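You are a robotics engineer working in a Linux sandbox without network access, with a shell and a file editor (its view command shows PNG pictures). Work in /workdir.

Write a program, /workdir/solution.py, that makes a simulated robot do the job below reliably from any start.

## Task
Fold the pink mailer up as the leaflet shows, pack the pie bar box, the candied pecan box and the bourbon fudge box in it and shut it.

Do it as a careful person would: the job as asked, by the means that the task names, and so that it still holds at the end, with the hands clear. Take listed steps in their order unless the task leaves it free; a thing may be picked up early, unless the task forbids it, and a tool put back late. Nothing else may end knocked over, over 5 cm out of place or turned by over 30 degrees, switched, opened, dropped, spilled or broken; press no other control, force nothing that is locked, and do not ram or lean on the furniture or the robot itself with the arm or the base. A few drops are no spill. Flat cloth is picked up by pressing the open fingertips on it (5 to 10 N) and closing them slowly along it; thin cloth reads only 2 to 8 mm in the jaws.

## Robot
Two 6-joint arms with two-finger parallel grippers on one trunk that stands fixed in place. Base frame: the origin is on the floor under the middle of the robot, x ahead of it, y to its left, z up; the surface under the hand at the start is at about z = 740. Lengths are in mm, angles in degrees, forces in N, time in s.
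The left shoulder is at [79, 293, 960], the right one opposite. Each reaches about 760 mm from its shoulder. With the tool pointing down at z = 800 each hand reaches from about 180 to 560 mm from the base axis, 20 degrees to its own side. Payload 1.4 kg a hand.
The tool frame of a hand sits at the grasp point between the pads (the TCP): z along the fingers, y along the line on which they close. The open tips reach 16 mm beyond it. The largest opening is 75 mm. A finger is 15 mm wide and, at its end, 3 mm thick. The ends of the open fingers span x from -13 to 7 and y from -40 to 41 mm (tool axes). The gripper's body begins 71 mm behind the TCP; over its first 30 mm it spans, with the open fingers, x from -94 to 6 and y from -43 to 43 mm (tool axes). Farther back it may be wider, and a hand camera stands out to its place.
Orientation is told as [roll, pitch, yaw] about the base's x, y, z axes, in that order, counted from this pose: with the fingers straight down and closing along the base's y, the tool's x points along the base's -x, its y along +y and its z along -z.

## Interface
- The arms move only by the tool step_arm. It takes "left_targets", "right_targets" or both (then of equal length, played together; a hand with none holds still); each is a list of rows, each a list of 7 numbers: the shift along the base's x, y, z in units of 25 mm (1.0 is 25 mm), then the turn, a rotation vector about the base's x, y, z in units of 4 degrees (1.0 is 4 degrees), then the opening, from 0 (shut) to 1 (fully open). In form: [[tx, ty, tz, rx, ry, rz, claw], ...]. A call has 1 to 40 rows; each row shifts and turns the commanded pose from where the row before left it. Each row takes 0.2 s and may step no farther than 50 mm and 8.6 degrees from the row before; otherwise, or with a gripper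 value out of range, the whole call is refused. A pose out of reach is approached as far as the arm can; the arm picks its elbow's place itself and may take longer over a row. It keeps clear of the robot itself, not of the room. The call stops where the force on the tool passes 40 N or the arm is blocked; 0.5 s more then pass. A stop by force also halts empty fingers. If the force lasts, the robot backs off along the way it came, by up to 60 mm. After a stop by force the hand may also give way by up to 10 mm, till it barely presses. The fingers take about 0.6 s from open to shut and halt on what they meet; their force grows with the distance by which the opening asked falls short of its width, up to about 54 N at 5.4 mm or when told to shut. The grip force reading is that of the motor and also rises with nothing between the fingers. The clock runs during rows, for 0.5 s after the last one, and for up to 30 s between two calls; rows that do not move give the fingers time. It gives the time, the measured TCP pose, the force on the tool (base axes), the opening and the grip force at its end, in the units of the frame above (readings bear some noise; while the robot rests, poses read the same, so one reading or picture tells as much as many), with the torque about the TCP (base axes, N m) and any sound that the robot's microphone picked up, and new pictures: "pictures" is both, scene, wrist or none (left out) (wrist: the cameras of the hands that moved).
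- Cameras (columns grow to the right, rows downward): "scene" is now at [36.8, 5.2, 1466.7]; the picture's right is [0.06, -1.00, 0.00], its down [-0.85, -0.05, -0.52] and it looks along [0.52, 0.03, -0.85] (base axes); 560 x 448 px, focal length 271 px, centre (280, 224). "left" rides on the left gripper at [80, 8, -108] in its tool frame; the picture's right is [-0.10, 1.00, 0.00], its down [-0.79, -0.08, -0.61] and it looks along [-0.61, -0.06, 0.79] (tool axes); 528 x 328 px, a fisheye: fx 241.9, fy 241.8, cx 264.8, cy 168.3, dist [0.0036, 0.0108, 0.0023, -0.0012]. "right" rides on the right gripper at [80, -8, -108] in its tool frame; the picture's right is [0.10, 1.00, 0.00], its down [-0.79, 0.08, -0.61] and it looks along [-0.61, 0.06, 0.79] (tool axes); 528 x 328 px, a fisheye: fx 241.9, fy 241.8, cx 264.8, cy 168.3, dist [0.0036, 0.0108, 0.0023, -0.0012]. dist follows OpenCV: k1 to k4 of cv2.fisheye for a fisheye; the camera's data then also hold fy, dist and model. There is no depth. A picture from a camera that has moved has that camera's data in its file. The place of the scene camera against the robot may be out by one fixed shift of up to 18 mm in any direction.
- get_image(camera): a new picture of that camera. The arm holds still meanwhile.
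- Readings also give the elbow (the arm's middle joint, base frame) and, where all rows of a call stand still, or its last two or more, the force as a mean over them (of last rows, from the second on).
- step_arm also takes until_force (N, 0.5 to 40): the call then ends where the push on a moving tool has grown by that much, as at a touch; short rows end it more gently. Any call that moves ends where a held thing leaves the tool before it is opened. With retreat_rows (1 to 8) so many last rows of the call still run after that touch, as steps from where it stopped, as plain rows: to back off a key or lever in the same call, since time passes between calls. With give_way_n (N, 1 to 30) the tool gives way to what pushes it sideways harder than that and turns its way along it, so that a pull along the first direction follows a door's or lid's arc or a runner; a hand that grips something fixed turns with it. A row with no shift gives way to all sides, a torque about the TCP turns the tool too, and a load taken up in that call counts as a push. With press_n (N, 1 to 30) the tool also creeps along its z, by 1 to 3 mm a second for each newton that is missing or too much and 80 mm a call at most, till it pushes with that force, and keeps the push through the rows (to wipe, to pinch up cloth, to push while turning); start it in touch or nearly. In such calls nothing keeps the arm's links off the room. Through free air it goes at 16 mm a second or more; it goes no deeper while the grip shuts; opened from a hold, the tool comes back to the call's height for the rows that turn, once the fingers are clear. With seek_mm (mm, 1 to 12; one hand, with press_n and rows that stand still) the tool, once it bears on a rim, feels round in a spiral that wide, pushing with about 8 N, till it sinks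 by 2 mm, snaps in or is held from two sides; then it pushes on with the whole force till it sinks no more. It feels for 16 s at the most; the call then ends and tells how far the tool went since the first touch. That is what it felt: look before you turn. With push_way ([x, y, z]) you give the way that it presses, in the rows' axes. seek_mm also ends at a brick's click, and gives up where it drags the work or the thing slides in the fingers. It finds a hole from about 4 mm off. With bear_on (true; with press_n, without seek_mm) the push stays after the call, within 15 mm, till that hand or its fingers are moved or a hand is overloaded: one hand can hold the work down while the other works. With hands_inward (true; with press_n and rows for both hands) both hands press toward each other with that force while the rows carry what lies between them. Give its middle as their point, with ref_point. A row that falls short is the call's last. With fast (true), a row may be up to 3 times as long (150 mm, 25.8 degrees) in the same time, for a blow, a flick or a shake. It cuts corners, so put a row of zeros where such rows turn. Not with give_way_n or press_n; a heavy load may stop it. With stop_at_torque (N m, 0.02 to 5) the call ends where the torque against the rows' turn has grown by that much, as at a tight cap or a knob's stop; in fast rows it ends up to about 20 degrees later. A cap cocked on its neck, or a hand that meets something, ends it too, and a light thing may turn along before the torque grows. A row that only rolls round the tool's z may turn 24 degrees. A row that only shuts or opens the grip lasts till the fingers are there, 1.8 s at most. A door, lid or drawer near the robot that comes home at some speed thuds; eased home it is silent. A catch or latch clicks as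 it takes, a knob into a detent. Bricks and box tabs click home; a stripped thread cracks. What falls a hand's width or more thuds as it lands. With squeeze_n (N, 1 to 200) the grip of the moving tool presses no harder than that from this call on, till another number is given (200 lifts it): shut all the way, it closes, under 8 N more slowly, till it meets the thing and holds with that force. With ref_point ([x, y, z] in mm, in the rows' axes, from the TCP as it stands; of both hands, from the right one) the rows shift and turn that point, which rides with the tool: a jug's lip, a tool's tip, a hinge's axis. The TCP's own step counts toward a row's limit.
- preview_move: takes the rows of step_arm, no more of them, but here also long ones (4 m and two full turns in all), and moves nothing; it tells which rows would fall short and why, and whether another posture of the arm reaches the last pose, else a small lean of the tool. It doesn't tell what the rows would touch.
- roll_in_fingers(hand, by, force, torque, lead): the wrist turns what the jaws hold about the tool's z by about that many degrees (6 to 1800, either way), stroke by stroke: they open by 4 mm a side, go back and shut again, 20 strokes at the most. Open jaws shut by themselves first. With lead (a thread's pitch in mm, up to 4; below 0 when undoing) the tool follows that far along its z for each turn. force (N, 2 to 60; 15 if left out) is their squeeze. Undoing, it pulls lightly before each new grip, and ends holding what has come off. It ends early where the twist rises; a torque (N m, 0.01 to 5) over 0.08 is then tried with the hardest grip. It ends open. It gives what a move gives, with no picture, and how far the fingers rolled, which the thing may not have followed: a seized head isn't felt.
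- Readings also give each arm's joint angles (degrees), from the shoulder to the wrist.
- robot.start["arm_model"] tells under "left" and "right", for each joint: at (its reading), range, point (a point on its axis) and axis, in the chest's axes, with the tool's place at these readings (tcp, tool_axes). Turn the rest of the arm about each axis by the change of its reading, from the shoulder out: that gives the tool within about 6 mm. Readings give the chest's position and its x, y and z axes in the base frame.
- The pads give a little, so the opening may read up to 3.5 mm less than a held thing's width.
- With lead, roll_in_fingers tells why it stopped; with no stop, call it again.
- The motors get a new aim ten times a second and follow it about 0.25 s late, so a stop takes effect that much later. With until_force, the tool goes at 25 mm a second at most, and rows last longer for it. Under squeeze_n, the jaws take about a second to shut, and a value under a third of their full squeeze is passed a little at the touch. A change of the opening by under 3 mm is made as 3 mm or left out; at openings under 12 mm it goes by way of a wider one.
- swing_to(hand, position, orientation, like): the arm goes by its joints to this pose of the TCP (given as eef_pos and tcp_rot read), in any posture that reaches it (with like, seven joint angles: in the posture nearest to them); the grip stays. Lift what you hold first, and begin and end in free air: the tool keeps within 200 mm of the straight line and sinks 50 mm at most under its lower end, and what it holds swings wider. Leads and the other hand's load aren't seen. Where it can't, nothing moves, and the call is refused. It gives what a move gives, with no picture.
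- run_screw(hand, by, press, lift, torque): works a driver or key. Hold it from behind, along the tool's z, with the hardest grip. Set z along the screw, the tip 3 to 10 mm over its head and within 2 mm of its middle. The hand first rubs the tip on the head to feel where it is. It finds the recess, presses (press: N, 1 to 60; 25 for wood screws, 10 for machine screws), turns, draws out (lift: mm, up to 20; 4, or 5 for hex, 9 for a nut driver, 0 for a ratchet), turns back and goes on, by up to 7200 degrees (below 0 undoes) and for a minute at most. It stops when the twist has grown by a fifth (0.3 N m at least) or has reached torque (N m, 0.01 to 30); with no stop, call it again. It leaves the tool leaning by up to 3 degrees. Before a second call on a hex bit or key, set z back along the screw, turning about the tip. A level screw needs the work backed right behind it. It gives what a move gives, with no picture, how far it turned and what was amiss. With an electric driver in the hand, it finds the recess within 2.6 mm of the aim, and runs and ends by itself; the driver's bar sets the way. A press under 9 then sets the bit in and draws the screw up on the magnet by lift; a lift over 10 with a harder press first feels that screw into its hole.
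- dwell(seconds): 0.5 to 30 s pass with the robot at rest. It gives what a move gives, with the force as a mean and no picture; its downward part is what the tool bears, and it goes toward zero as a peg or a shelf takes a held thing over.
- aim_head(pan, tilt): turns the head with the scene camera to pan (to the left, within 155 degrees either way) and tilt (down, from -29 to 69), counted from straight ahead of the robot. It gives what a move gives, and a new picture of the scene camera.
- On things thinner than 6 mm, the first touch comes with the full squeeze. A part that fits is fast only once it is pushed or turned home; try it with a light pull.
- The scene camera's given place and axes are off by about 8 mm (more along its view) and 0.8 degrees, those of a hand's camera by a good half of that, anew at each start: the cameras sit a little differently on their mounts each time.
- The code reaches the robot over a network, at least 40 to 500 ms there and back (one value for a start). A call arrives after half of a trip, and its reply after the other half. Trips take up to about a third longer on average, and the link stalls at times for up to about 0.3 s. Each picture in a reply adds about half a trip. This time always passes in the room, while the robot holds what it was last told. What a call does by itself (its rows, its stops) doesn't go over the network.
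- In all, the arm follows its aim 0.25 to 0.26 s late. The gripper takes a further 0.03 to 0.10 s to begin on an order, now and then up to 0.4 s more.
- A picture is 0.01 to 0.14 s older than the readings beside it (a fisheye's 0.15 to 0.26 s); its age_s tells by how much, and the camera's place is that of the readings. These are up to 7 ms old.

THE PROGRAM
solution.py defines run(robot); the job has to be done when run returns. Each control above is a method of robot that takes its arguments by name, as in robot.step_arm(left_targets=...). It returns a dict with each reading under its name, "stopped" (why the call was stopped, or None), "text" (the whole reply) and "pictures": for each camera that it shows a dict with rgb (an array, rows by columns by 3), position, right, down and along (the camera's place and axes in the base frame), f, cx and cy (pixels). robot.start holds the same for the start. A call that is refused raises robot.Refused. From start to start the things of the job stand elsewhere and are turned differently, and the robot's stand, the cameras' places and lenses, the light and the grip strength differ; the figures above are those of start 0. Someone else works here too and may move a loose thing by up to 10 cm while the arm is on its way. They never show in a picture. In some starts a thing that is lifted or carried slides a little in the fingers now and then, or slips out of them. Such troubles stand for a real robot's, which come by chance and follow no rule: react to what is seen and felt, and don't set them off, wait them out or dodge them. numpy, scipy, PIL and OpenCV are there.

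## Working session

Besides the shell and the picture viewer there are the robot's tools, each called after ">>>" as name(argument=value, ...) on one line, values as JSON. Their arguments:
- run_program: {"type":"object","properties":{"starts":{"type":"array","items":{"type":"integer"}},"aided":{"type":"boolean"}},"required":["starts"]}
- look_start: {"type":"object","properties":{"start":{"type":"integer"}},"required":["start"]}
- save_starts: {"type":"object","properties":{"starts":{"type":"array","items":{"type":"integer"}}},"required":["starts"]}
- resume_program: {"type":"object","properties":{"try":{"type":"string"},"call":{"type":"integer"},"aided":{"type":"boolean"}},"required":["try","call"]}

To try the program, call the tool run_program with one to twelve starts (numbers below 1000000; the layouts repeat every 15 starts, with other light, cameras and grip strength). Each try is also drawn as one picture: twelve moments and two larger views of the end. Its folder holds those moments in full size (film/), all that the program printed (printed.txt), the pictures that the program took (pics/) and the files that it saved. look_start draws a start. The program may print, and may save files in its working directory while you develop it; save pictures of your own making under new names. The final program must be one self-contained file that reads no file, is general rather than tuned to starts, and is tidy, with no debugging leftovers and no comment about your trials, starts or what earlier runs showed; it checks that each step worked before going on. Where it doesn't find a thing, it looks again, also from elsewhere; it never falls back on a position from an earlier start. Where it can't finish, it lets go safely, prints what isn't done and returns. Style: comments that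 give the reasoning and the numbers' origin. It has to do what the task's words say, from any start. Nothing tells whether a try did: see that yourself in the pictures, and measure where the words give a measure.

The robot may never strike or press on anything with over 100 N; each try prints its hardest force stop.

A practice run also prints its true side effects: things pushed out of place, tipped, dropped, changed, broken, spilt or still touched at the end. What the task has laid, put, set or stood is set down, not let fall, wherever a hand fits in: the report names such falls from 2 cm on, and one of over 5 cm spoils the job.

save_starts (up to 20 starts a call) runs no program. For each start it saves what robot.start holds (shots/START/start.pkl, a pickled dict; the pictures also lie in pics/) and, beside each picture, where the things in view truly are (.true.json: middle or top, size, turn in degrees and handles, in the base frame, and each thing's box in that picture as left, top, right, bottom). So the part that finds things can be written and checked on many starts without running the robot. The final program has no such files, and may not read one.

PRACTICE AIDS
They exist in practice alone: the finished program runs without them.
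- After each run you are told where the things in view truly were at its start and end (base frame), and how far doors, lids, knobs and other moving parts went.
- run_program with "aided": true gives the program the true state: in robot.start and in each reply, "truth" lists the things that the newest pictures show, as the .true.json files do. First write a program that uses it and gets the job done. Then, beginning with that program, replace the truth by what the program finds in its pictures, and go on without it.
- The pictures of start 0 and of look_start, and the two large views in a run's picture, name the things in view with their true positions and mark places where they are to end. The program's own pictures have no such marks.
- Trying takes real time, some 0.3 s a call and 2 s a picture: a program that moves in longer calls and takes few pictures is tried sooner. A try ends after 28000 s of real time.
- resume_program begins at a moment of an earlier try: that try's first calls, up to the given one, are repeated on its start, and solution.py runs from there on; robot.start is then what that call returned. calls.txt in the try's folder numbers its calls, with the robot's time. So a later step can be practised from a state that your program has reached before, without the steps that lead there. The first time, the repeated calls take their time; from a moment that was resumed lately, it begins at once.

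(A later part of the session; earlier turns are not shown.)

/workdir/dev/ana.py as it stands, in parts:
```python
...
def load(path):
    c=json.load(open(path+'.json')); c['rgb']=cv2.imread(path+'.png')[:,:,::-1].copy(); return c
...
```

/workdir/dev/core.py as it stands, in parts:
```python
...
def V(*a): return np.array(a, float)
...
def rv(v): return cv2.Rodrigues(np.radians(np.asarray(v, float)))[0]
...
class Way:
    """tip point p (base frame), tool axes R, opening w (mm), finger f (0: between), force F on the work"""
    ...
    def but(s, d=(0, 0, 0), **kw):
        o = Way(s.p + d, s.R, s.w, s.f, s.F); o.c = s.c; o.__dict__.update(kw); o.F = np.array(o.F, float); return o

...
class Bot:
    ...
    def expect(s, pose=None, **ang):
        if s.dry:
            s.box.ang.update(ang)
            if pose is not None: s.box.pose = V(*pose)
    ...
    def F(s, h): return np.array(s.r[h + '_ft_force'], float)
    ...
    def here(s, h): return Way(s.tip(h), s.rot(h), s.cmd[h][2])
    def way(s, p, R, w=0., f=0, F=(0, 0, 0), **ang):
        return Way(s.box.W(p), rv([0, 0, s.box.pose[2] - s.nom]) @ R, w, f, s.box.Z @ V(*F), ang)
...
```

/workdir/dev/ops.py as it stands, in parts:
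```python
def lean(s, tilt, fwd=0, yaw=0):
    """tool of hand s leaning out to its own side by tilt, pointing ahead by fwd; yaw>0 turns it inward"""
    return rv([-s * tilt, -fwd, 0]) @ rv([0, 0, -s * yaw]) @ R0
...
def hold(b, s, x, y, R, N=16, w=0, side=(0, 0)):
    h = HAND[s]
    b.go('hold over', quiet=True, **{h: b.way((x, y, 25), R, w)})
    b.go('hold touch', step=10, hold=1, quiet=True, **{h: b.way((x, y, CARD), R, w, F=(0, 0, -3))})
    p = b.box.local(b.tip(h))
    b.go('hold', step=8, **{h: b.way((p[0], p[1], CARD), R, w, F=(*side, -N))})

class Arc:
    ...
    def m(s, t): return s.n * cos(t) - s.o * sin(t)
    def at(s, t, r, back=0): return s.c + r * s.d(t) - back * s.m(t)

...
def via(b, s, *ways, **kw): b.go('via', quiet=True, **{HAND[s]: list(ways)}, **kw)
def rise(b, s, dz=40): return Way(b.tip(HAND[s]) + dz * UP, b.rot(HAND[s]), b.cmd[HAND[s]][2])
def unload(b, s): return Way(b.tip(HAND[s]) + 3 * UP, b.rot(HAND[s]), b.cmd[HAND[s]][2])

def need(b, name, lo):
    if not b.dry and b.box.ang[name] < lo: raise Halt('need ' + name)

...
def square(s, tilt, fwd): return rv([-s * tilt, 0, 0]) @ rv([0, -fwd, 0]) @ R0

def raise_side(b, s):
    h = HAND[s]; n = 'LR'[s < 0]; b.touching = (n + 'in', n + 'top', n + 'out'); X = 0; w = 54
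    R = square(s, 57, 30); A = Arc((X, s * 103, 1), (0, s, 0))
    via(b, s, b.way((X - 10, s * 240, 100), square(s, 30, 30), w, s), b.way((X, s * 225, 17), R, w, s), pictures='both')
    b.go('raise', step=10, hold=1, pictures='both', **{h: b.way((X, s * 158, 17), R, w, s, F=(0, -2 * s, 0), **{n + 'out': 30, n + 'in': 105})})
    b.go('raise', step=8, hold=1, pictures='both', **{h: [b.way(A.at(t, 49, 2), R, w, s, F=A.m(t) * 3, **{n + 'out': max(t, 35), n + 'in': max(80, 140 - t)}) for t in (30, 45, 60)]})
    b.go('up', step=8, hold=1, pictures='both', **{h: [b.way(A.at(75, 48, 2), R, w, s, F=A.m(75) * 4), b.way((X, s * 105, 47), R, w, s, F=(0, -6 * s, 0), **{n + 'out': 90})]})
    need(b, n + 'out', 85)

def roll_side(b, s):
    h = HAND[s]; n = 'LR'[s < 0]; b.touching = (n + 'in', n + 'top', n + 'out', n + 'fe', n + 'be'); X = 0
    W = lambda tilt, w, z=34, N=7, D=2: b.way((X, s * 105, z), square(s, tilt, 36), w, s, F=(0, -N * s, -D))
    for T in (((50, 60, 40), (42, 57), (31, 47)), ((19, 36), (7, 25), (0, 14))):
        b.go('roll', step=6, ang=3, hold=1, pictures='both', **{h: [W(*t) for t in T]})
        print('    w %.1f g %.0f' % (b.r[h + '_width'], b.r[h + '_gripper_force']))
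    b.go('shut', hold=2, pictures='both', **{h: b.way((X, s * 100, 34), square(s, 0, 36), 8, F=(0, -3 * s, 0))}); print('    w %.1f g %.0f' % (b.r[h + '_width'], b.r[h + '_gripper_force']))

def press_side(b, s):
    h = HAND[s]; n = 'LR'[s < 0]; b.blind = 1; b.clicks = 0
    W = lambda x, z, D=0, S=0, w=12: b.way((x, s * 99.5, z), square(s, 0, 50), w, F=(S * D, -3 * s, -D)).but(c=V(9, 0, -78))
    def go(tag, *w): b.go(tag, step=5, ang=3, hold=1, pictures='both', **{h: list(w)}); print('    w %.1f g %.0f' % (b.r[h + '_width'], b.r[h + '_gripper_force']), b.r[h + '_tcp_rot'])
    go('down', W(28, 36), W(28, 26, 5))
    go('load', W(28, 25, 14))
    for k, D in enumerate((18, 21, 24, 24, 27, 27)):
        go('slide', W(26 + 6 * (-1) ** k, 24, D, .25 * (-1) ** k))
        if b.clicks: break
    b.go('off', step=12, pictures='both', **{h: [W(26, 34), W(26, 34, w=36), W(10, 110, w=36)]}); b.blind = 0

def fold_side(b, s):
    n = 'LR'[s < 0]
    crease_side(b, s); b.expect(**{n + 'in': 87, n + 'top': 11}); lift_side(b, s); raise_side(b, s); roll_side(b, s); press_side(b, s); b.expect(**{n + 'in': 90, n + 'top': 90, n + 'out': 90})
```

>>> resume_program(try="052_start10", call=148, aided=true)

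```text
start 10: the program ran to its end; ended at 403 s after 18 calls; force stops 0; side effects: pie box is still touched; picture: runs/053_start10/film.png
truly, at the start (base frame, mm): pink mailer middle [403.0, 2.0, 741.0], turned -95.0 degrees; pie bar box middle [452.0, 451.0, 750.0], turned -39.0 degrees; pink mailer inside top [407.0, 2.0, 743.0], turned -95.0 degrees; candied pecan box middle [526.0, 282.0, 750.0], turned -170.0 degrees; bourbon fudge box middle [488.0, -385.0, 750.0], turned -78.0 degrees; pink mailer left front ear middle [320.0, 139.0, 741.0], turned to -0.0 degrees (shut 90.0, open 0.0); pink mailer left inner wall middle [421.0, 206.0, 741.0], turned to 0.0 degrees (shut 90.0, open 0.0); pink mailer left wall top middle [418.0, 171.0, 741.0], turned to 0.0 degrees (shut 90.0, open 0.0); pink mailer left outer wall middle [415.0, 137.0, 741.0], turned to 0.0 degrees (shut 90.0, open 0.0); pink mailer right front ear middle [297.0, -117.0, 741.0], turned to -0.0 degrees (shut 90.0, open 0.0); pink mailer front wall middle [308.0, 11.0, 741.0], turned to 0.0 degrees (shut 90.0, open 0.0); pink mailer left back ear middle [508.0, 122.0, 741.0], turned to 0.0 degrees (shut 90.0, open 0.0); pink mailer right outer wall middle [390.0, -132.0, 741.0], turned to 0.0 degrees (shut 90.0, open 0.0); pink mailer right wall top middle [387.0, -167.0, 741.0], turned to 0.0 degrees (shut 90.0, open 0.0); pink mailer right inner wall middle [384.0, -201.0, 741.0], turned to 0.0 degrees (shut 90.0, open 0.0); pink mailer back wall middle [498.0, -7.0, 741.0], turned to -0.0 degrees (shut 90.0, open 0.0)
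truly, at the end (base frame, mm): pink mailer middle [452.0, 9.0, 741.0], turned -80.0 degrees; pie bar box middle [452.0, 451.0, 750.0], turned -39.0 degrees; pink mailer inside top [455.0, 10.0, 743.0], turned -80.0 degrees; candied pecan box middle [510.0, 316.0, 750.0], turned 177.0 degrees; pink mailer left inner wall middle [433.0, 119.0, 803.0], turned to 79.2 degrees (shut 90.0, open 0.0); pink mailer front wall middle [388.0, -2.0, 773.0], turned to 89.3 degrees (shut 90.0, open 0.0); pink mailer right inner wall middle [468.0, -86.0, 774.0], turned to 90.0 degrees (shut 90.0, open 0.0); pink mailer left wall top middle [427.0, 149.0, 794.0], turned to 38.6 degrees (shut 90.0, open 0.0); pink mailer right outer wall middle [469.0, -93.0, 773.0], turned to 89.6 degrees (shut 90.0, open 0.0); pink mailer back wall middle [516.0, 20.0, 773.0], turned to 87.8 degrees (shut 90.0, open 0.0); pink mailer right wall top middle [469.0, -90.0, 805.0], turned to 89.4 degrees (shut 90.0, open 0.0); pink mailer left back ear middle [470.0, 116.0, 773.0], turned to 85.4 degrees (shut 90.0, open 0.0); pink mailer left front ear middle [399.0, 103.0, 772.0], turned to 86.6 degrees (shut 90.0, open 0.0); pink mailer left outer wall middle [431.0, 130.0, 766.0], turned to 51.5 degrees (shut 90.0, open 0.0); pink mailer left lid wing middle [527.0, 139.0, 861.0], turned to 0.1 degrees (shut 90.0, open 0.0); pink mailer lid middle [546.0, 25.0, 860.0], turned to -25.7 degrees (shut 90.0, open 0.0)
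truly, parts that move: pink mailer left front ear turns from 90 (shut) to 0 (open) degrees: -0 at the start, -0 to 90.1 on the way, 86.6 at the end; pink mailer left inner wall turns from 90 (shut) to 0 (open) degrees: 0 at the start, 0 to 154.8 on the way, 79.2 at the end; pink mailer left wall top turns from 90 (shut) to 0 (open) degrees: 0 at the start, -0.2 to 69.7 on the way, 38.6 at the end; pink mailer left outer wall turns from 90 (shut) to 0 (open) degrees: 0 at the start, -0.1 to 90.5 on the way, 51.5 at the end; pink mailer right front ear turns from 90 (shut) to 0 (open) degrees: -0 at the start, -0 to -0 on the way, -0 at the end; pink mailer front wall turns from 90 (shut) to 0 (open) degrees: 0 at the start, 0 to 89.3 on the way, 89.3 at the end; pink mailer left back ear turns from 90 (shut) to 0 (open) degrees: 0 at the start, 0 to 90.1 on the way, 85.4 at the end; pink mailer right outer wall turns from 90 (shut) to 0 (open) degrees: 0 at the start, 0 to 89.6 on the way, 89.6 at the end
,1] M447,7,11 Lbe=79 Lfe=84 Lin=112 Lout=26 Ltop=4 Rin=90 Rout=90 Rtop=90 bw=88 fw=89
151 raise l[-3,119,64]F[-2,3,-4] M447,7,11 Lbe=85 Lfe=86 Lin=94 Lout=50 Ltop=2 Rin=90 Rout=90 Rtop=90 bw=87 fw=89
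152 up l[-4,91,74]F[-1,3,2] M447,7,11 Lbe=89 Lfe=89 Lin=82 Lout=86 Ltop=2 Rin=90 Rout=90 Rtop=90 bw=87 fw=89
153 roll l[-7,81,47]F[-1,3,0] M447,7,11 Lbe=90 Lfe=90 Lin=112 Lout=90 Ltop=4 Rin=90 Rout=90 Rtop=90 bw=87 fw=89
    w 47.2 g 2
154 roll l[-6,92,34]F[-1,1,1] M448,8,12 Lbe=90 Lfe=90 Lin=129 Lout=90 Ltop=39 Rin=90 Rout=90 Rtop=90 bw=88 fw=89 lid=-26 stopped in row 12 (left hand): the held thing left the tool; the commanded pose is now the measured one
155 roll l[-6,90,34]F[-7,6,7] r[-11,-16,3]F[1,-3,23] M448,8,12 Lfe=90 Lin=127 Lout=90 Ltop=42 Rin=90 Rout=90 Rtop=90 bw=88 fw=89 lid=-26
    w 14.7 g 6
156 shut l[-5,95,33]F[-4,4,4] M448,8,12 Lfe=90 Lin=126 Lout=90 Ltop=50 Rin=90 Rout=90 Rtop=89 bw=88 fw=89 lid=-26
    w 10.1 g 28
157 down l[15,97,22]F[-9,3,15] M450,8,10 Lfe=90 Lin=122 Lout=90 Ltop=53 Rin=90 Rout=90 Rtop=89 bw=88 fw=89 lid=-26
    w 12.2 g 4 [-0.7, -48.1, 11.5]
158 load l[15,97,22]F[-2,0,6] M450,8,10 Lfe=90 Lin=121 Lout=90 Ltop=56 Rin=90 Rout=90 Rtop=89 bw=88 fw=89 lid=-26 stopped in row 3 (left hand): the held thing left the tool; the commanded pose is now the measured one
159 load l[15,98,19]F[-14,-1,26] r[-11,-15,2]F[1,-3,25] M451,8,10 Lfe=90 Lin=114 Lout=90 Ltop=63 Rin=90 Rout=90 Rtop=89 bw=88 fw=89 lid=-26
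    w 11.9 g 1 [-0.2, -47.5, 9.9]
160 slide l[18,99,16]F[-21,-0,31] M451,9,10 Lfe=90 Lin=108 Lout=90 Ltop=70 Rin=90 Rout=90 Rtop=89 bw=88 fw=89 lid=-26
    w 11.9 g 1 [1.1, -46.7, 8.1]
161 slide l[12,97,16]F[1,0,23] M451,9,10 Lfe=90 Lin=108 Lout=90 Ltop=70 Rin=90 Rout=90 Rtop=89 bw=88 fw=89 lid=-26
    w 11.9 g 1 [-1.0, -47.5, 9.9]
162 slide l[18,100,14]F[-18,0,32] M451,9,10 Lfe=90 Lin=108 Lout=90 Ltop=70 Rin=90 Rout=90 Rtop=89 bw=88 fw=89 lid=-26
    w 11.9 g 1 [0.5, -46.7, 8.7]
163 slide l[12,96,16]F[3,2,23] M451,9,10 Lfe=90 Lin=108 Lout=90 Ltop=70 Rin=90 Rout=90 Rtop=89 bw=88 fw=89 lid=-26
    w 11.9 g 2 [-1.2, -47.5, 10.0]
164 slide l[17,100,13]F[-17,-0,32] M452,9,10 Lfe=90 Lin=108 Lout=90 Ltop=69 Rin=90 Rout=90 Rtop=89 bw=88 fw=89 lid=-26
    w 11.9 g 1 [0.7, -46.2, 8.7]
165 slide l[11,97,13]F[5,2,26] M452,9,10 Lfe=90 Lin=108 Lout=90 Ltop=70 Rin=90 Rout=90 Rtop=89 bw=88 fw=89 lid=-26
    w 11.9 g 2 [-1.0, -47.1, 9.7]
166 off l[12,90,109]F[-0,1,-2] M452,9,10 Lfe=87 Lin=79 Lout=52 Ltop=39 Rin=90 Rout=90 Rtop=89 bw=88 fw=89 lid=-26
```

```bash
cd /workdir
python3 - <<'E'
s=open('dev/ops.py').read()
s=s.replace("X = 0; w = 54\n    R = square(s, 57, 30)","X = 28; w = 54\n    R = square(s, 57, 38)")
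i=s.index("def roll_side"); j=s.index("def fold_side")
s=s[:i]+'''def roll_side(b, s):
    h = HAND[s]; n = 'LR'[s < 0]; b.touching = (n + 'in', n + 'top', n + 'out', n + 'fe', n + 'be'); X = 34
    W = lambda tilt, w, z=36, N=7, D=1: b.way((X, s * 105, z), square(s, tilt, np.interp(tilt, [0, 50], [47, 38])), w, s, F=(1, -N * s, -D))
    for T in (((50, 60, 42), (42, 57), (31, 47)), ((19, 36), (9, 25), (4, 16))):
        b.go('roll', step=6, ang=3, hold=1, pictures='both', **{h: [W(*t) for t in T]})
        print('    w %.1f g %.0f' % (b.r[h + '_width'], b.r[h + '_gripper_force']))

def press_side(b, s):
    h = HAND[s]; n = 'LR'[s < 0]; b.blind = 1; b.clicks = 0
    W = lambda z, D, tilt, w, N: b.way((36, s * 104.5, z), square(s, tilt, 48), w, s, F=(2, -N * s, -D)).but(c=V(12, 0, -86))
    def go(tag, *w): b.go(tag, step=5, ang=3, hold=1, pictures='both', **{h: list(w)}); print('    w %.1f g %.0f' % (b.r[h + '_width'], b.r[h + '_gripper_force']), b.r[h + '_tcp_rot'])
    go('down', W(25, 4, 3, 14, 3))
    for D in range(10, 40, 4):
        go('press', W(24, D, 0, 11, 3 + D / 8))
        if b.clicks or b.F(h)[2] > 32: break
    b.go('off', step=12, pictures='both', **{h: [W(34, 0, 0, 11, 0), W(34, 0, 0, 36, 0).but(b.box.Z @ V(0, 12 * s, 0)), W(110, 0, 0, 36, 0).but(b.box.Z @ V(-20, 12 * s, 0))]}); b.blind = 0

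'''+s[j:]
open('dev/ops.py','w').write(s)
E
./mk e24 10 052 148 | grep -v '^    w'
```

```text
  ! 152 up l tip-Lbe 0@3 /5
  ! 154 roll l body-Lin 4@10 /12
time 29
```

>>> resume_program(try="052_start10", call=148, aided=true)

```text
start 10: the program ran to its end; ended at 399 s after 20 calls; force stops 0; side effects: pie box is still touched; picture: runs/054_start10/film.png
truly, at the start (base frame, mm): pink mailer middle [403.0, 2.0, 741.0], turned -95.0 degrees; pie bar box middle [452.0, 451.0, 750.0], turned -39.0 degrees; pink mailer inside top [407.0, 2.0, 743.0], turned -95.0 degrees; candied pecan box middle [526.0, 282.0, 750.0], turned -170.0 degrees; bourbon fudge box middle [488.0, -385.0, 750.0], turned -78.0 degrees; pink mailer left front ear middle [320.0, 139.0, 741.0], turned to -0.0 degrees (shut 90.0, open 0.0); pink mailer left inner wall middle [421.0, 206.0, 741.0], turned to 0.0 degrees (shut 90.0, open 0.0); pink mailer left wall top middle [418.0, 171.0, 741.0], turned to 0.0 degrees (shut 90.0, open 0.0); pink mailer left outer wall middle [415.0, 137.0, 741.0], turned to 0.0 degrees (shut 90.0, open 0.0); pink mailer right front ear middle [297.0, -117.0, 741.0], turned to -0.0 degrees (shut 90.0, open 0.0); pink mailer front wall middle [308.0, 11.0, 741.0], turned to 0.0 degrees (shut 90.0, open 0.0); pink mailer left back ear middle [508.0, 122.0, 741.0], turned to 0.0 degrees (shut 90.0, open 0.0); pink mailer right outer wall middle [390.0, -132.0, 741.0], turned to 0.0 degrees (shut 90.0, open 0.0); pink mailer right wall top middle [387.0, -167.0, 741.0], turned to 0.0 degrees (shut 90.0, open 0.0); pink mailer right inner wall middle [384.0, -201.0, 741.0], turned to 0.0 degrees (shut 90.0, open 0.0); pink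 mailer back wall middle [498.0, -7.0, 741.0], turned to -0.0 degrees (shut 90.0, open 0.0)
truly, at the end (base frame, mm): pink mailer middle [446.0, 11.0, 741.0], turned -75.0 degrees; pie bar box middle [452.0, 451.0, 750.0], turned -39.0 degrees; pink mailer inside top [450.0, 12.0, 743.0], turned -75.0 degrees; candied pecan box middle [510.0, 316.0, 750.0], turned 177.0 degrees; pink mailer left inner wall middle [417.0, 120.0, 805.0], turned to 81.8 degrees (shut 90.0, open 0.0); pink mailer front wall middle [384.0, -6.0, 773.0], turned to 89.4 degrees (shut 90.0, open 0.0); pink mailer right inner wall middle [471.0, -82.0, 774.0], turned to 90.0 degrees (shut 90.0, open 0.0); pink mailer right outer wall middle [473.0, -89.0, 773.0], turned to 89.6 degrees (shut 90.0, open 0.0); pink mailer left wall top middle [409.0, 149.0, 794.0], turned to 33.3 degrees (shut 90.0, open 0.0); pink mailer back wall middle [509.0, 28.0, 773.0], turned to 87.9 degrees (shut 90.0, open 0.0); pink mailer left lid wing middle [509.0, 148.0, 861.0], turned to 0.1 degrees (shut 90.0, open 0.0); pink mailer right wall top middle [472.0, -85.0, 805.0], turned to 89.4 degrees (shut 90.0, open 0.0); pink mailer left back ear middle [455.0, 119.0, 773.0], turned to 85.5 degrees (shut 90.0, open 0.0); pink mailer left outer wall middle [414.0, 130.0, 766.0], turned to 51.6 degrees (shut 90.0, open 0.0); pink mailer left front ear middle [385.0, 100.0, 772.0], turned to 86.6 degrees (shut 90.0, open 0.0); pink mailer lid middle [538.0, 36.0, 860.0], turned to -25.8 degrees (shut 90.0, open 0.0)
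truly, parts that move: pink mailer left front ear turns from 90 (shut) to 0 (open) degrees: -0 at the start, -0 to 90.1 on the way, 86.6 at the end; pink mailer left inner wall turns from 90 (shut) to 0 (open) degrees: 0 at the start, 0 to 132 on the way, 81.8 at the end; pink mailer left wall top turns from 90 (shut) to 0 (open) degrees: 0 at the start, 0 to 59 on the way, 33.3 at the end; pink mailer left outer wall turns from 90 (shut) to 0 (open) degrees: 0 at the start, 0 to 90.5 on the way, 51.6 at the end; pink mailer right front ear turns from 90 (shut) to 0 (open) degrees: -0 at the start, -0 to -0 on the way, -0 at the end; pink mailer front wall turns from 90 (shut) to 0 (open) degrees: 0 at the start, 0 to 89.4 on the way, 89.4 at the end; pink mailer left back ear turns from 90 (shut) to 0 (open) degrees: 0 at the start, 0 to 90 on the way, 85.5 at the end; pink mailer right outer wall turns from 90 (shut) to 0 (open) degrees: 0 at the start, 0 to 89.6 on the way, 89.6 at the end
=31 Rin=90 Rout=90 Rtop=90 bw=88 fw=89 lid=-26 stopped in row 11 (left hand): the held thing left the tool; the commanded pose is now the measured one
155 roll l[31,93,40]F[-1,-1,0] r[-5,-14,9]F[-0,-2,4] M448,8,11 Lfe=90 Lin=130 Lout=90 Ltop=36 Rin=90 Rout=90 Rtop=90 bw=88 fw=89 lid=-26 stopped in row 2 (left hand): the held thing left the tool; the commanded pose is now the measured one
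156 roll l[31,90,39]F[-10,7,9] r[-8,-16,5]F[2,-2,21] M448,8,11 Lfe=90 Lin=129 Lout=90 Ltop=38 Rin=90 Rout=90 Rtop=89 bw=88 fw=89 lid=-26
    w 15.0 g 7
157 down l[38,94,30]F[-5,1,11] M448,8,11 Lfe=90 Lin=127 Lout=90 Ltop=43 Rin=90 Rout=90 Rtop=89 bw=88 fw=89 lid=-26
    w 14.7 g 6 [-5.7, -48.8, 15.5]
158 press l[38,96,27]F[1,-0,3] M450,9,12 Lfe=90 Lin=122 Lout=90 Ltop=56 Rin=90 Rout=90 Rtop=89 bw=88 fw=89 lid=-26 stopped in row 3 (left hand): the held thing left the tool; the commanded pose is now the measured one
159 press l[38,97,26]F[-0,-1,1] r[-5,-14,10]F[0,-0,3] M450,10,12 Lfe=90 Lin=123 Lout=90 Ltop=57 Rin=90 Rout=90 Rtop=89 bw=88 fw=89 lid=-26 stopped in row 2 (left hand): the held thing left the tool; the commanded pose is now the measured one
160 press l[39,95,25]F[1,0,5] r[-9,-15,5]F[-1,-1,19] M450,10,13 Lfe=90 Lin=122 Lout=90 Ltop=58 Rin=90 Rout=90 Rtop=89 bw=88 fw=89 lid=-26
    w 8.4 g 43 [1.5, -48.8, 8.9]
161 press l[38,95,25]F[2,2,6] M450,10,13 Lfe=90 Lin=122 Lout=90 Ltop=58 Rin=90 Rout=90 Rtop=89 bw=88 fw=89 lid=-26
    w 8.4 g 44 [1.0, -48.8, 10.1]
162 press l[37,95,24]F[-0,2,10] M450,10,13 Lfe=90 Lin=121 Lout=90 Ltop=58 Rin=90 Rout=90 Rtop=89 bw=88 fw=89 lid=-26
    w 8.4 g 44 [1.2, -48.8, 10.3]
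163 press l[37,96,23]F[1,2,12] M450,10,13 Lfe=90 Lin=121 Lout=90 Ltop=58 Rin=90 Rout=90 Rtop=89 bw=88 fw=89 lid=-26
    w 8.8 g 44 [1.2, -48.8, 10.5]
164 press l[37,96,23]F[1,0,14] M450,10,13 Lfe=90 Lin=121 Lout=90 Ltop=58 Rin=90 Rout=90 Rtop=89 bw=88 fw=89 lid=-26
    w 8.8 g 44 [1.1, -48.8, 10.6]
165 press l[36,96,22]F[-2,2,20] M450,10,13 Lfe=90 Lin=121 Lout=90 Ltop=59 Rin=90 Rout=90 Rtop=89 bw=88 fw=89 lid=-26
    w 8.8 g 44 [1.5, -48.7, 10.4]
166 press l[35,96,21]F[-1,3,21] M450,10,13 Lfe=90 Lin=121 Lout=90 Ltop=59 Rin=90 Rout=90 Rtop=89 bw=88 fw=89 lid=-26
    w 8.8 g 45 [1.5, -48.7, 10.5]
167 press l[35,98,20]F[-1,2,23] M450,10,13 Lfe=90 Lin=120 Lout=90 Ltop=59 Rin=90 Rout=90 Rtop=89 bw=88 fw=89 lid=-26
    w 8.8 g 45 [1.8, -48.5, 10.5]
168 off l[25,94,110]F[1,-1,-1] M446,11,15 Lfe=87 Lin=82 Lout=52 Ltop=33 Rin=90 Rout=90 Rtop=89 bw=88 fw=89 lid=-26 tuck=44
```

```bash
cd /workdir
python3 - <<'E'
s=open('dev/ops.py').read()
i=s.index("def press_side"); j=s.index("def fold_side")
s=s[:i]+'''def press_side(b, s):
    h = HAND[s]; n = 'LR'[s < 0]; b.blind = 1; b.clicks = 0
    W = lambda z, D, w=0, N=2: b.way((36, s * 100, z), square(s, 0, 48), w, F=(2, -N * s, -D)).but(c=V(12, 0, -86))
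    def go(tag, *w, **k): b.go(tag, step=5, ang=3, hold=1, pictures='both', **{h: list(w)}, **k); print('    w %.1f g %.0f' % (b.r[h + '_width'], b.r[h + '_gripper_force']), b.r[h + '_tcp_rot'])
    go('shut', W(34, 0, 0, 5), squeeze_n=8)
    D = 8
    for k in range(8):
        go('press', W(24, D))
        F = b.F(h)[2]
        if b.clicks or F > 32: break
        D += np.clip((34 - F) / 2.5, 2.5, 7)
    b.go('off', step=12, pictures='both', squeeze_n=200, **{h: [W(34, 0), W(34, 0, 36, 0), W(110, 0, 36, 0).but(b.box.Z @ V(-20, 0, 0))]}); b.blind = 0

'''+s[j:]
s=s.replace("((19, 36), (9, 25), (4, 16))","((19, 36), (8, 24))")
open('dev/ops.py','w').write(s)
E
./mk e24 10 052 148 | grep -v '^    w'
```

```text
  ! 152 up l tip-Lbe 0@3 /5
  ! 154 roll l body-Lin 7@8 /10
time 29
```

>>> resume_program(try="052_start10", call=148, aided=true)

```text
start 10: the program ran to its end; ended at 392 s after 16 calls; force stops 0; side effects: pie box is still touched; picture: runs/055_start10/film.png
truly, at the start (base frame, mm): pink mailer middle [403.0, 2.0, 741.0], turned -95.0 degrees; pie bar box middle [452.0, 451.0, 750.0], turned -39.0 degrees; pink mailer inside top [407.0, 2.0, 743.0], turned -95.0 degrees; candied pecan box middle [526.0, 282.0, 750.0], turned -170.0 degrees; bourbon fudge box middle [488.0, -385.0, 750.0], turned -78.0 degrees; pink mailer left front ear middle [320.0, 139.0, 741.0], turned to -0.0 degrees (shut 90.0, open 0.0); pink mailer left inner wall middle [421.0, 206.0, 741.0], turned to 0.0 degrees (shut 90.0, open 0.0); pink mailer left wall top middle [418.0, 171.0, 741.0], turned to 0.0 degrees (shut 90.0, open 0.0); pink mailer left outer wall middle [415.0, 137.0, 741.0], turned to 0.0 degrees (shut 90.0, open 0.0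); pink mailer right front ear middle [297.0, -117.0, 741.0], turned to -0.0 degrees (shut 90.0, open 0.0); pink mailer front wall middle [308.0, 11.0, 741.0], turned to 0.0 degrees (shut 90.0, open 0.0); pink mailer left back ear middle [508.0, 122.0, 741.0], turned to 0.0 degrees (shut 90.0, open 0.0); pink mailer right outer wall middle [390.0, -132.0, 741.0], turned to 0.0 degrees (shut 90.0, open 0.0); pink mailer right wall top middle [387.0, -167.0, 741.0], turned to 0.0 degrees (shut 90.0, open 0.0); pink mailer right inner wall middle [384.0, -201.0, 741.0], turned to 0.0 degrees (shut 90.0, open 0.0); pink mailer back wall middle [498.0, -7.0, 741.0], turned to -0.0 degrees (shut 90.0, open 0.0)
truly, at the end (base frame, mm): pink mailer middle [443.0, 11.0, 741.0], turned -76.0 degrees; pie bar box middle [452.0, 451.0, 750.0], turned -39.0 degrees; pink mailer inside top [447.0, 12.0, 743.0], turned -76.0 degrees; candied pecan box middle [510.0, 316.0, 750.0], turned 177.0 degrees; pink mailer left inner wall middle [415.0, 120.0, 804.0], turned to 81.8 degrees (shut 90.0, open 0.0); pink mailer front wall middle [381.0, -5.0, 773.0], turned to 89.3 degrees (shut 90.0, open 0.0); pink mailer right inner wall middle [467.0, -82.0, 774.0], turned to 90.0 degrees (shut 90.0, open 0.0); pink mailer left wall top middle [408.0, 150.0, 794.0], turned to 34.1 degrees (shut 90.0, open 0.0); pink mailer right outer wall middle [469.0, -89.0, 773.0], turned to 89.6 degrees (shut 90.0, open 0.0); pink mailer left lid wing middle [508.0, 147.0, 861.0], turned to 0.1 degrees (shut 90.0, open 0.0); pink mailer back wall middle [506.0, 27.0, 773.0], turned to 87.7 degrees (shut 90.0, open 0.0); pink mailer left back ear middle [453.0, 119.0, 773.0], turned to 85.3 degrees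 (shut 90.0, open 0.0); pink mailer right wall top middle [468.0, -86.0, 805.0], turned to 89.4 degrees (shut 90.0, open 0.0); pink mailer left outer wall middle [413.0, 130.0, 766.0], turned to 51.5 degrees (shut 90.0, open 0.0); pink mailer left front ear middle [383.0, 101.0, 772.0], turned to 86.6 degrees (shut 90.0, open 0.0); pink mailer lid middle [536.0, 35.0, 860.0], turned to -25.8 degrees (shut 90.0, open 0.0)
truly, parts that move: pink mailer left front ear turns from 90 (shut) to 0 (open) degrees: -0 at the start, -0 to 90.1 on the way, 86.6 at the end; pink mailer left inner wall turns from 90 (shut) to 0 (open) degrees: 0 at the start, 0 to 140 on the way, 81.8 at the end; pink mailer left wall top turns from 90 (shut) to 0 (open) degrees: 0 at the start, 0 to 60.8 on the way, 34.1 at the end; pink mailer left outer wall turns from 90 (shut) to 0 (open) degrees: 0 at the start, 0 to 90.5 on the way, 51.5 at the end; pink mailer right front ear turns from 90 (shut) to 0 (open) degrees: -0 at the start, -0 to -0 on the way, -0 at the end; pink mailer front wall turns from 90 (shut) to 0 (open) degrees: 0 at the start, 0 to 89.3 on the way, 89.3 at the end; pink mailer left back ear turns from 90 (shut) to 0 (open) degrees: 0 at the start, 0 to 90.1 on the way, 85.3 at the end; pink mailer right outer wall turns from 90 (shut) to 0 (open) degrees: 0 at the start, 0 to 89.6 on the way, 89.6 at the end
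150 raise l[23,147,38]F[-1,2,2] M447,7,11 Lbe=79 Lfe=84 Lin=113 Lout=27 Ltop=4 Rin=90 Rout=90 Rtop=90 bw=88 fw=89
151 raise l[25,119,65]F[-1,2,-3] M447,7,11 Lbe=85 Lfe=86 Lin=94 Lout=51 Ltop=2 Rin=90 Rout=90 Rtop=90 bw=87 fw=89
152 up l[23,89,75]F[-2,3,2] M447,7,11 Lbe=90 Lfe=90 Lin=82 Lout=90 Ltop=2 Rin=90 Rout=90 Rtop=90 bw=87 fw=89
153 roll l[32,82,52]F[-2,6,0] M447,6,11 Lbe=90 Lfe=90 Lin=107 Lout=90 Ltop=4 Rin=90 Rout=90 Rtop=90 bw=87 fw=89 lid=-26
    w 47.2 g 2
154 roll l[31,88,40]F[-8,7,8] M448,6,11 Lbe=90 Lfe=90 Lin=140 Lout=90 Ltop=12 Rin=90 Rout=90 Rtop=90 bw=87 fw=89 lid=-26
    w 22.8 g 6
155 shut l[35,92,38]F[-9,3,10] M448,6,11 Lbe=90 Lfe=90 Lin=138 Lout=90 Ltop=16 Rin=90 Rout=90 Rtop=90 bw=88 fw=89 lid=-26
    w 22.8 g 5 [-4.2, -47.6, 14.5]
156 press l[39,94,26]F[-1,-3,5] M448,6,11 Lbe=90 Lfe=90 Lin=131 Lout=90 Ltop=34 Rin=90 Rout=90 Rtop=90 bw=88 fw=89 lid=-26
    w 19.2 g 7 [-3.3, -48.5, 14.3]
157 press l[38,96,22]F[0,0,8] M448,6,11 Lbe=90 Lfe=90 Lin=126 Lout=90 Ltop=45 Rin=90 Rout=90 Rtop=89 bw=88 fw=89 lid=-26
    w 14.7 g 6 [-2.8, -48.1, 14.1]
158 press l[37,98,20]F[3,-3,11] M448,7,11 Lbe=90 Lfe=90 Lin=123 Lout=90 Ltop=56 Rin=90 Rout=90 Rtop=89 bw=88 fw=89 lid=-26
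    w 9.4 g 24 [0.3, -47.6, 10.5]
159 press l[34,100,17]F[0,-2,19] M448,7,11 Lbe=90 Lfe=90 Lin=120 Lout=90 Ltop=59 Rin=90 Rout=90 Rtop=89 bw=88 fw=89 lid=-26
    w 9.1 g 23 [1.1, -47.2, 9.5]
160 press l[33,101,16]F[3,-4,22] M448,7,11 Lbe=90 Lfe=90 Lin=120 Lout=90 Ltop=59 Rin=90 Rout=90 Rtop=89 bw=88 fw=89 lid=-26
    w 9.1 g 22 [1.3, -47.1, 9.3]
161 press l[32,101,14]F[2,-2,23] M448,7,11 Lbe=90 Lfe=90 Lin=120 Lout=90 Ltop=60 Rin=90 Rout=90 Rtop=89 bw=88 fw=89 lid=-26
    w 9.1 g 23 [1.6, -46.8, 9.0]
162 press l[31,102,11]F[2,-3,26] M448,7,11 Lbe=90 Lfe=90 Lin=119 Lout=90 Ltop=61 Rin=90 Rout=90 Rtop=89 bw=88 fw=89 lid=-26
    w 9.1 g 22 [2.4, -46.3, 8.5]
163 press l[31,103,10]F[4,-5,26] M448,7,11 Lbe=90 Lfe=90 Lin=119 Lout=90 Ltop=61 Rin=90 Rout=90 Rtop=89 bw=88 fw=89 lid=-26
    w 9.1 g 23 [2.3, -46.3, 8.6]
164 off l[26,99,106]F[1,0,-2] M443,11,14 Lbe=85 Lfe=87 Lin=82 Lout=52 Ltop=34 Rin=90 Rout=90 Rtop=89 bw=88 fw=89 lid=-26
```

```bash
cd /workdir; ./m.py 055 154-163l c=4 f=0.75; python3 - <<'E'
import pickle
L=pickle.load(open('/workdir/runs/055_start10/log.pkl','rb'))
for r in L[5:]: print(r['n'],r['tag'],r['left_eef_pos'],r['left_ft_force'],r['left_ft_torque'],r['left_joint angles'],r['cmd']['left'][0].round())
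E
```

```text
154 roll [450.8, 98.2, 792.2] [-8.5, 6.6, 7.8] [0.02, 0.03, 0.05] [32.6, 29.4, 0.0, 125.3, -15.5, 113.5, 38.9] [462.  79. 801.]
155 shut [453.5, 100.9, 789.5] [-8.6, 3.0, 9.5] [-0.04, 0.1, -0.06] [35.0, 31.7, 0.0, 122.0, -12.0, 120.9, 36.7] [464.  95. 794.]
156 press [457.4, 103.9, 776.9] [-0.7, -2.6, 5.4] [-0.02, -0.01, -0.02] [34.8, 34.3, 0.0, 122.0, -15.2, 121.8, 36.1] [450. 108. 771.]
157 press [456.2, 106.0, 773.8] [0.4, 0.1, 8.3] [0.05, 0.13, 0.04] [34.7, 34.7, 0.0, 122.0, -15.0, 121.8, 36.2] [441. 113. 762.]
158 press [454.3, 108.2, 771.5] [2.6, -3.0, 11.0] [0.55, 0.34, -0.2] [34.7, 35.0, 0.0, 121.8, -14.3, 121.8, 34.2] [431. 118. 755.]
159 press [451.6, 109.6, 768.7] [0.0, -1.7, 18.6] [0.33, 0.38, -0.28] [34.7, 35.2, 0.0, 122.1, -14.3, 121.7, 33.8] [421. 124. 747.]
160 press [450.7, 110.0, 767.5] [2.8, -4.1, 21.9] [0.42, 0.78, -0.19] [34.8, 35.2, 0.0, 122.2, -14.3, 121.7, 33.8] [412. 129. 741.]
161 press [449.7, 110.1, 765.6] [1.9, -1.8, 23.2] [0.22, 0.4, -0.36] [34.8, 35.5, 0.0, 122.2, -14.2, 121.6, 33.8] [405. 132. 737.]
162 press [448.4, 111.0, 762.4] [1.5, -2.8, 25.5] [0.24, 0.38, -0.4] [34.8, 36.0, 0.0, 121.9, -13.6, 121.7, 33.9] [399. 136. 733.]
163 press [448.0, 111.4, 762.0] [3.8, -5.1, 25.8] [0.14, 0.51, -0.34] [34.8, 36.0, 0.0, 122.1, -13.9, 121.7, 33.9] [394. 138. 730.]
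164 off [433.6, 110.6, 857.2] [0.7, 0.1, -2.5] [-0.02, 0.01, -0.04] [36.5, 18.6, 0.0, 121.2, 4.3, 123.5, 37.0] [438. 106. 864.]
```

View /workdir/tmp/a.png

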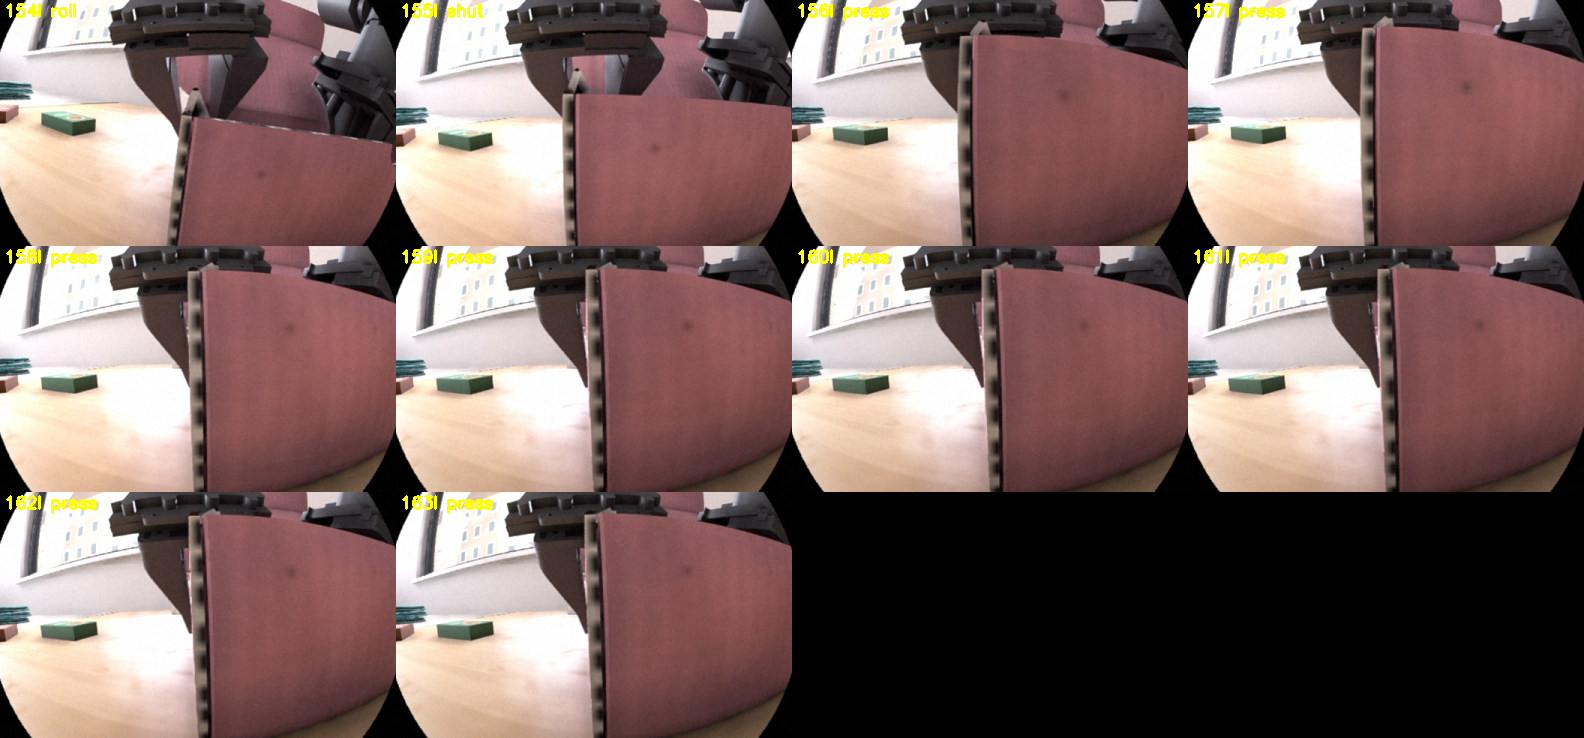

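```bash
cd /workdir
cat >> dev/ops.py <<'E'

def tip_box(b, s):
    h = HAND[s]; t = b.box.ang['fw']; A = Arc((-64, 55 * s, 1), (-1, 0, 0)); R = lean(s, 0, 90 - t, 90); b.touching = ('fw',)
    via(b, s, b.way(A.at(t, 115), R, 40), b.way(A.at(t, 38), R, 40))
    b.go('pinch', hold=2, squeeze_n=200, **{h: b.way(A.at(t, 38), R, 0)})
    c = V(0, s * 103, 0)
    def W(a): Q = rv([-s * a, 0, 0]); return b.way(c + Q @ (A.at(t, 38) - c) + UP * min(a, 30) * .5, Q @ R)
    T = [W(a) for a in (0, 15, 30, 45, 60)]; b.blind = 1
    b.go('tip', step=15, ang=5, hold=2, pictures='both', **{h: T[1:]})
    b.go('tip back', step=15, ang=5, hold=1, pictures='scene', **{h: T[-2::-1]}); b.blind = 0
    via(b, s, b.here(h).but(w=40), b.here(h).but(w=40), b.way(A.at(t, 115), R, 40), pictures='scene'); b.expect(**{'LR'[s < 0] + 'out': 20})

def stand_side(b, s):
    h = HAND[s]; n = 'LR'[s < 0]; b.touching = (n + 'in', n + 'top', n + 'out'); X = 5
    R = lambda tilt=55: square(s, tilt, 25); A = Arc((X, s * 103, 1), (0, s, 0))
    via(b, s, b.way((X - 10, s * 265, 120), square(s, 30, 25), 44, s), b.way((X, s * 262, 16), R(), 44, s), b.way((X, s * 208, 16), R(), 44, s), pictures='both')
    W = lambda t, r, w: b.way(A.at(t, r, 2), R(), w, s, F=A.m(t) * 2, **{n + 'out': max(t, 20)})
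    b.go('raise', step=12, hold=1, pictures='both', **{h: [W(20, 95, 44), W(35, 80, 44), W(50, 62, 50)]})
    b.go('raise', step=10, hold=1, pictures='both', **{h: [b.way((X, s * 130, 48), R(), 60, s, F=(0, -2 * s, 0))]})
    b.go('up', step=8, hold=1, pictures='both', **{h: [b.way((X, s * 105, 46), R(), 64, s, F=(0, -6 * s, 0), **{n + 'out': 90, n + 'top': 45})]})
    need(b, n + 'out', 85)
    W = lambda tilt, w, z=34, N=7, D=1: b.way((X, s * 105, z), square(s, tilt, 25), w, s, F=(1, -N * s, -D)); b.blind = 1
    for T in (((48, 62, 40), (42, 57)), ((31, 47),), ((19, 36, 30),), ((8, 24, 26),), ((0, 14, 24),), ((0, 0, 22, 2),)):
        b.go('roll', step=6, ang=3, hold=2, pictures='both', **{h: [W(*t) for t in T]})
        print('    w %.1f g %.0f' % (b.r[h + '_width'], b.r[h + '_gripper_force']))
    b.go('off', step=12, pictures='both', **{h: [b.here(h).but(w=36), b.here(h).but(w=36), b.here(h).but(80 * UP, w=36)]}); b.blind = 0
E
cat > dev/e25.py <<'E'
def job(b):
    RH = lean(-1, 20, 20)
    b.go('', quiet=True, right=[unload(b, -1), rise(b, -1, 90), Way((350, -330, 920), lean(-1, 15, 10))], left=[b.way((-70, 150, 130), lean(1, 5, 5, 45), 40)])
    tip_box(b, 1)
    b.go('', quiet=True, left=[b.way((-40, 200, 150), lean(1, 15, 15, 30), 44)], right=[b.way((-20, -90, 130), RH), b.way((0, -18, 70), RH)])
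    hold(b, -1, 0, -15, RH, 13)
    stand_side(b, 1)
E
./mk e25 10 049 132 | grep -v '^    w'
```

```text
  ! 144 raise l body-Lin 1@7 /9
  ! 145 raise l body-Lin 0@0 /3
  ! 146 up l tip-Lbe 0@3 /5
time 51
```

```bash
cd /workdir; python3 - <<'E'
s=open('dev/ops.py').read()
i=s.index("    via(b, s, b.way((X - 10, s * 265, 120)"); j=s.index("    b.go('up', step=8, hold=1, pictures='both', **{h: [b.way((X, s * 105, 46), R(), 64")
s=s[:i]+'''    via(b, s, b.way((X - 10, s * 275, 120), square(s, 30, 25)), b.way((X, s * 262, 15), R()), b.way((X, s * 215, 15), R()), pictures='both')
    W = lambda t, w: b.way(A.at(t, 100, 2), R(), w, -s, F=A.m(t) * 1.5, **{n + 'out': max(t + 10, 20)})
    b.go('raise', step=12, hold=1, pictures='both', **{h: [W(12, 0), W(30, 0), W(50, 20), W(70, 62), W(88, 64)]})
'''+s[j:]
open('dev/ops.py','w').write(s)
E
./mk e25 10 049 132 | grep -v '^    w'
```

```text
  ! 145 up l tip-Lbe 0@5 /7
time 51
```

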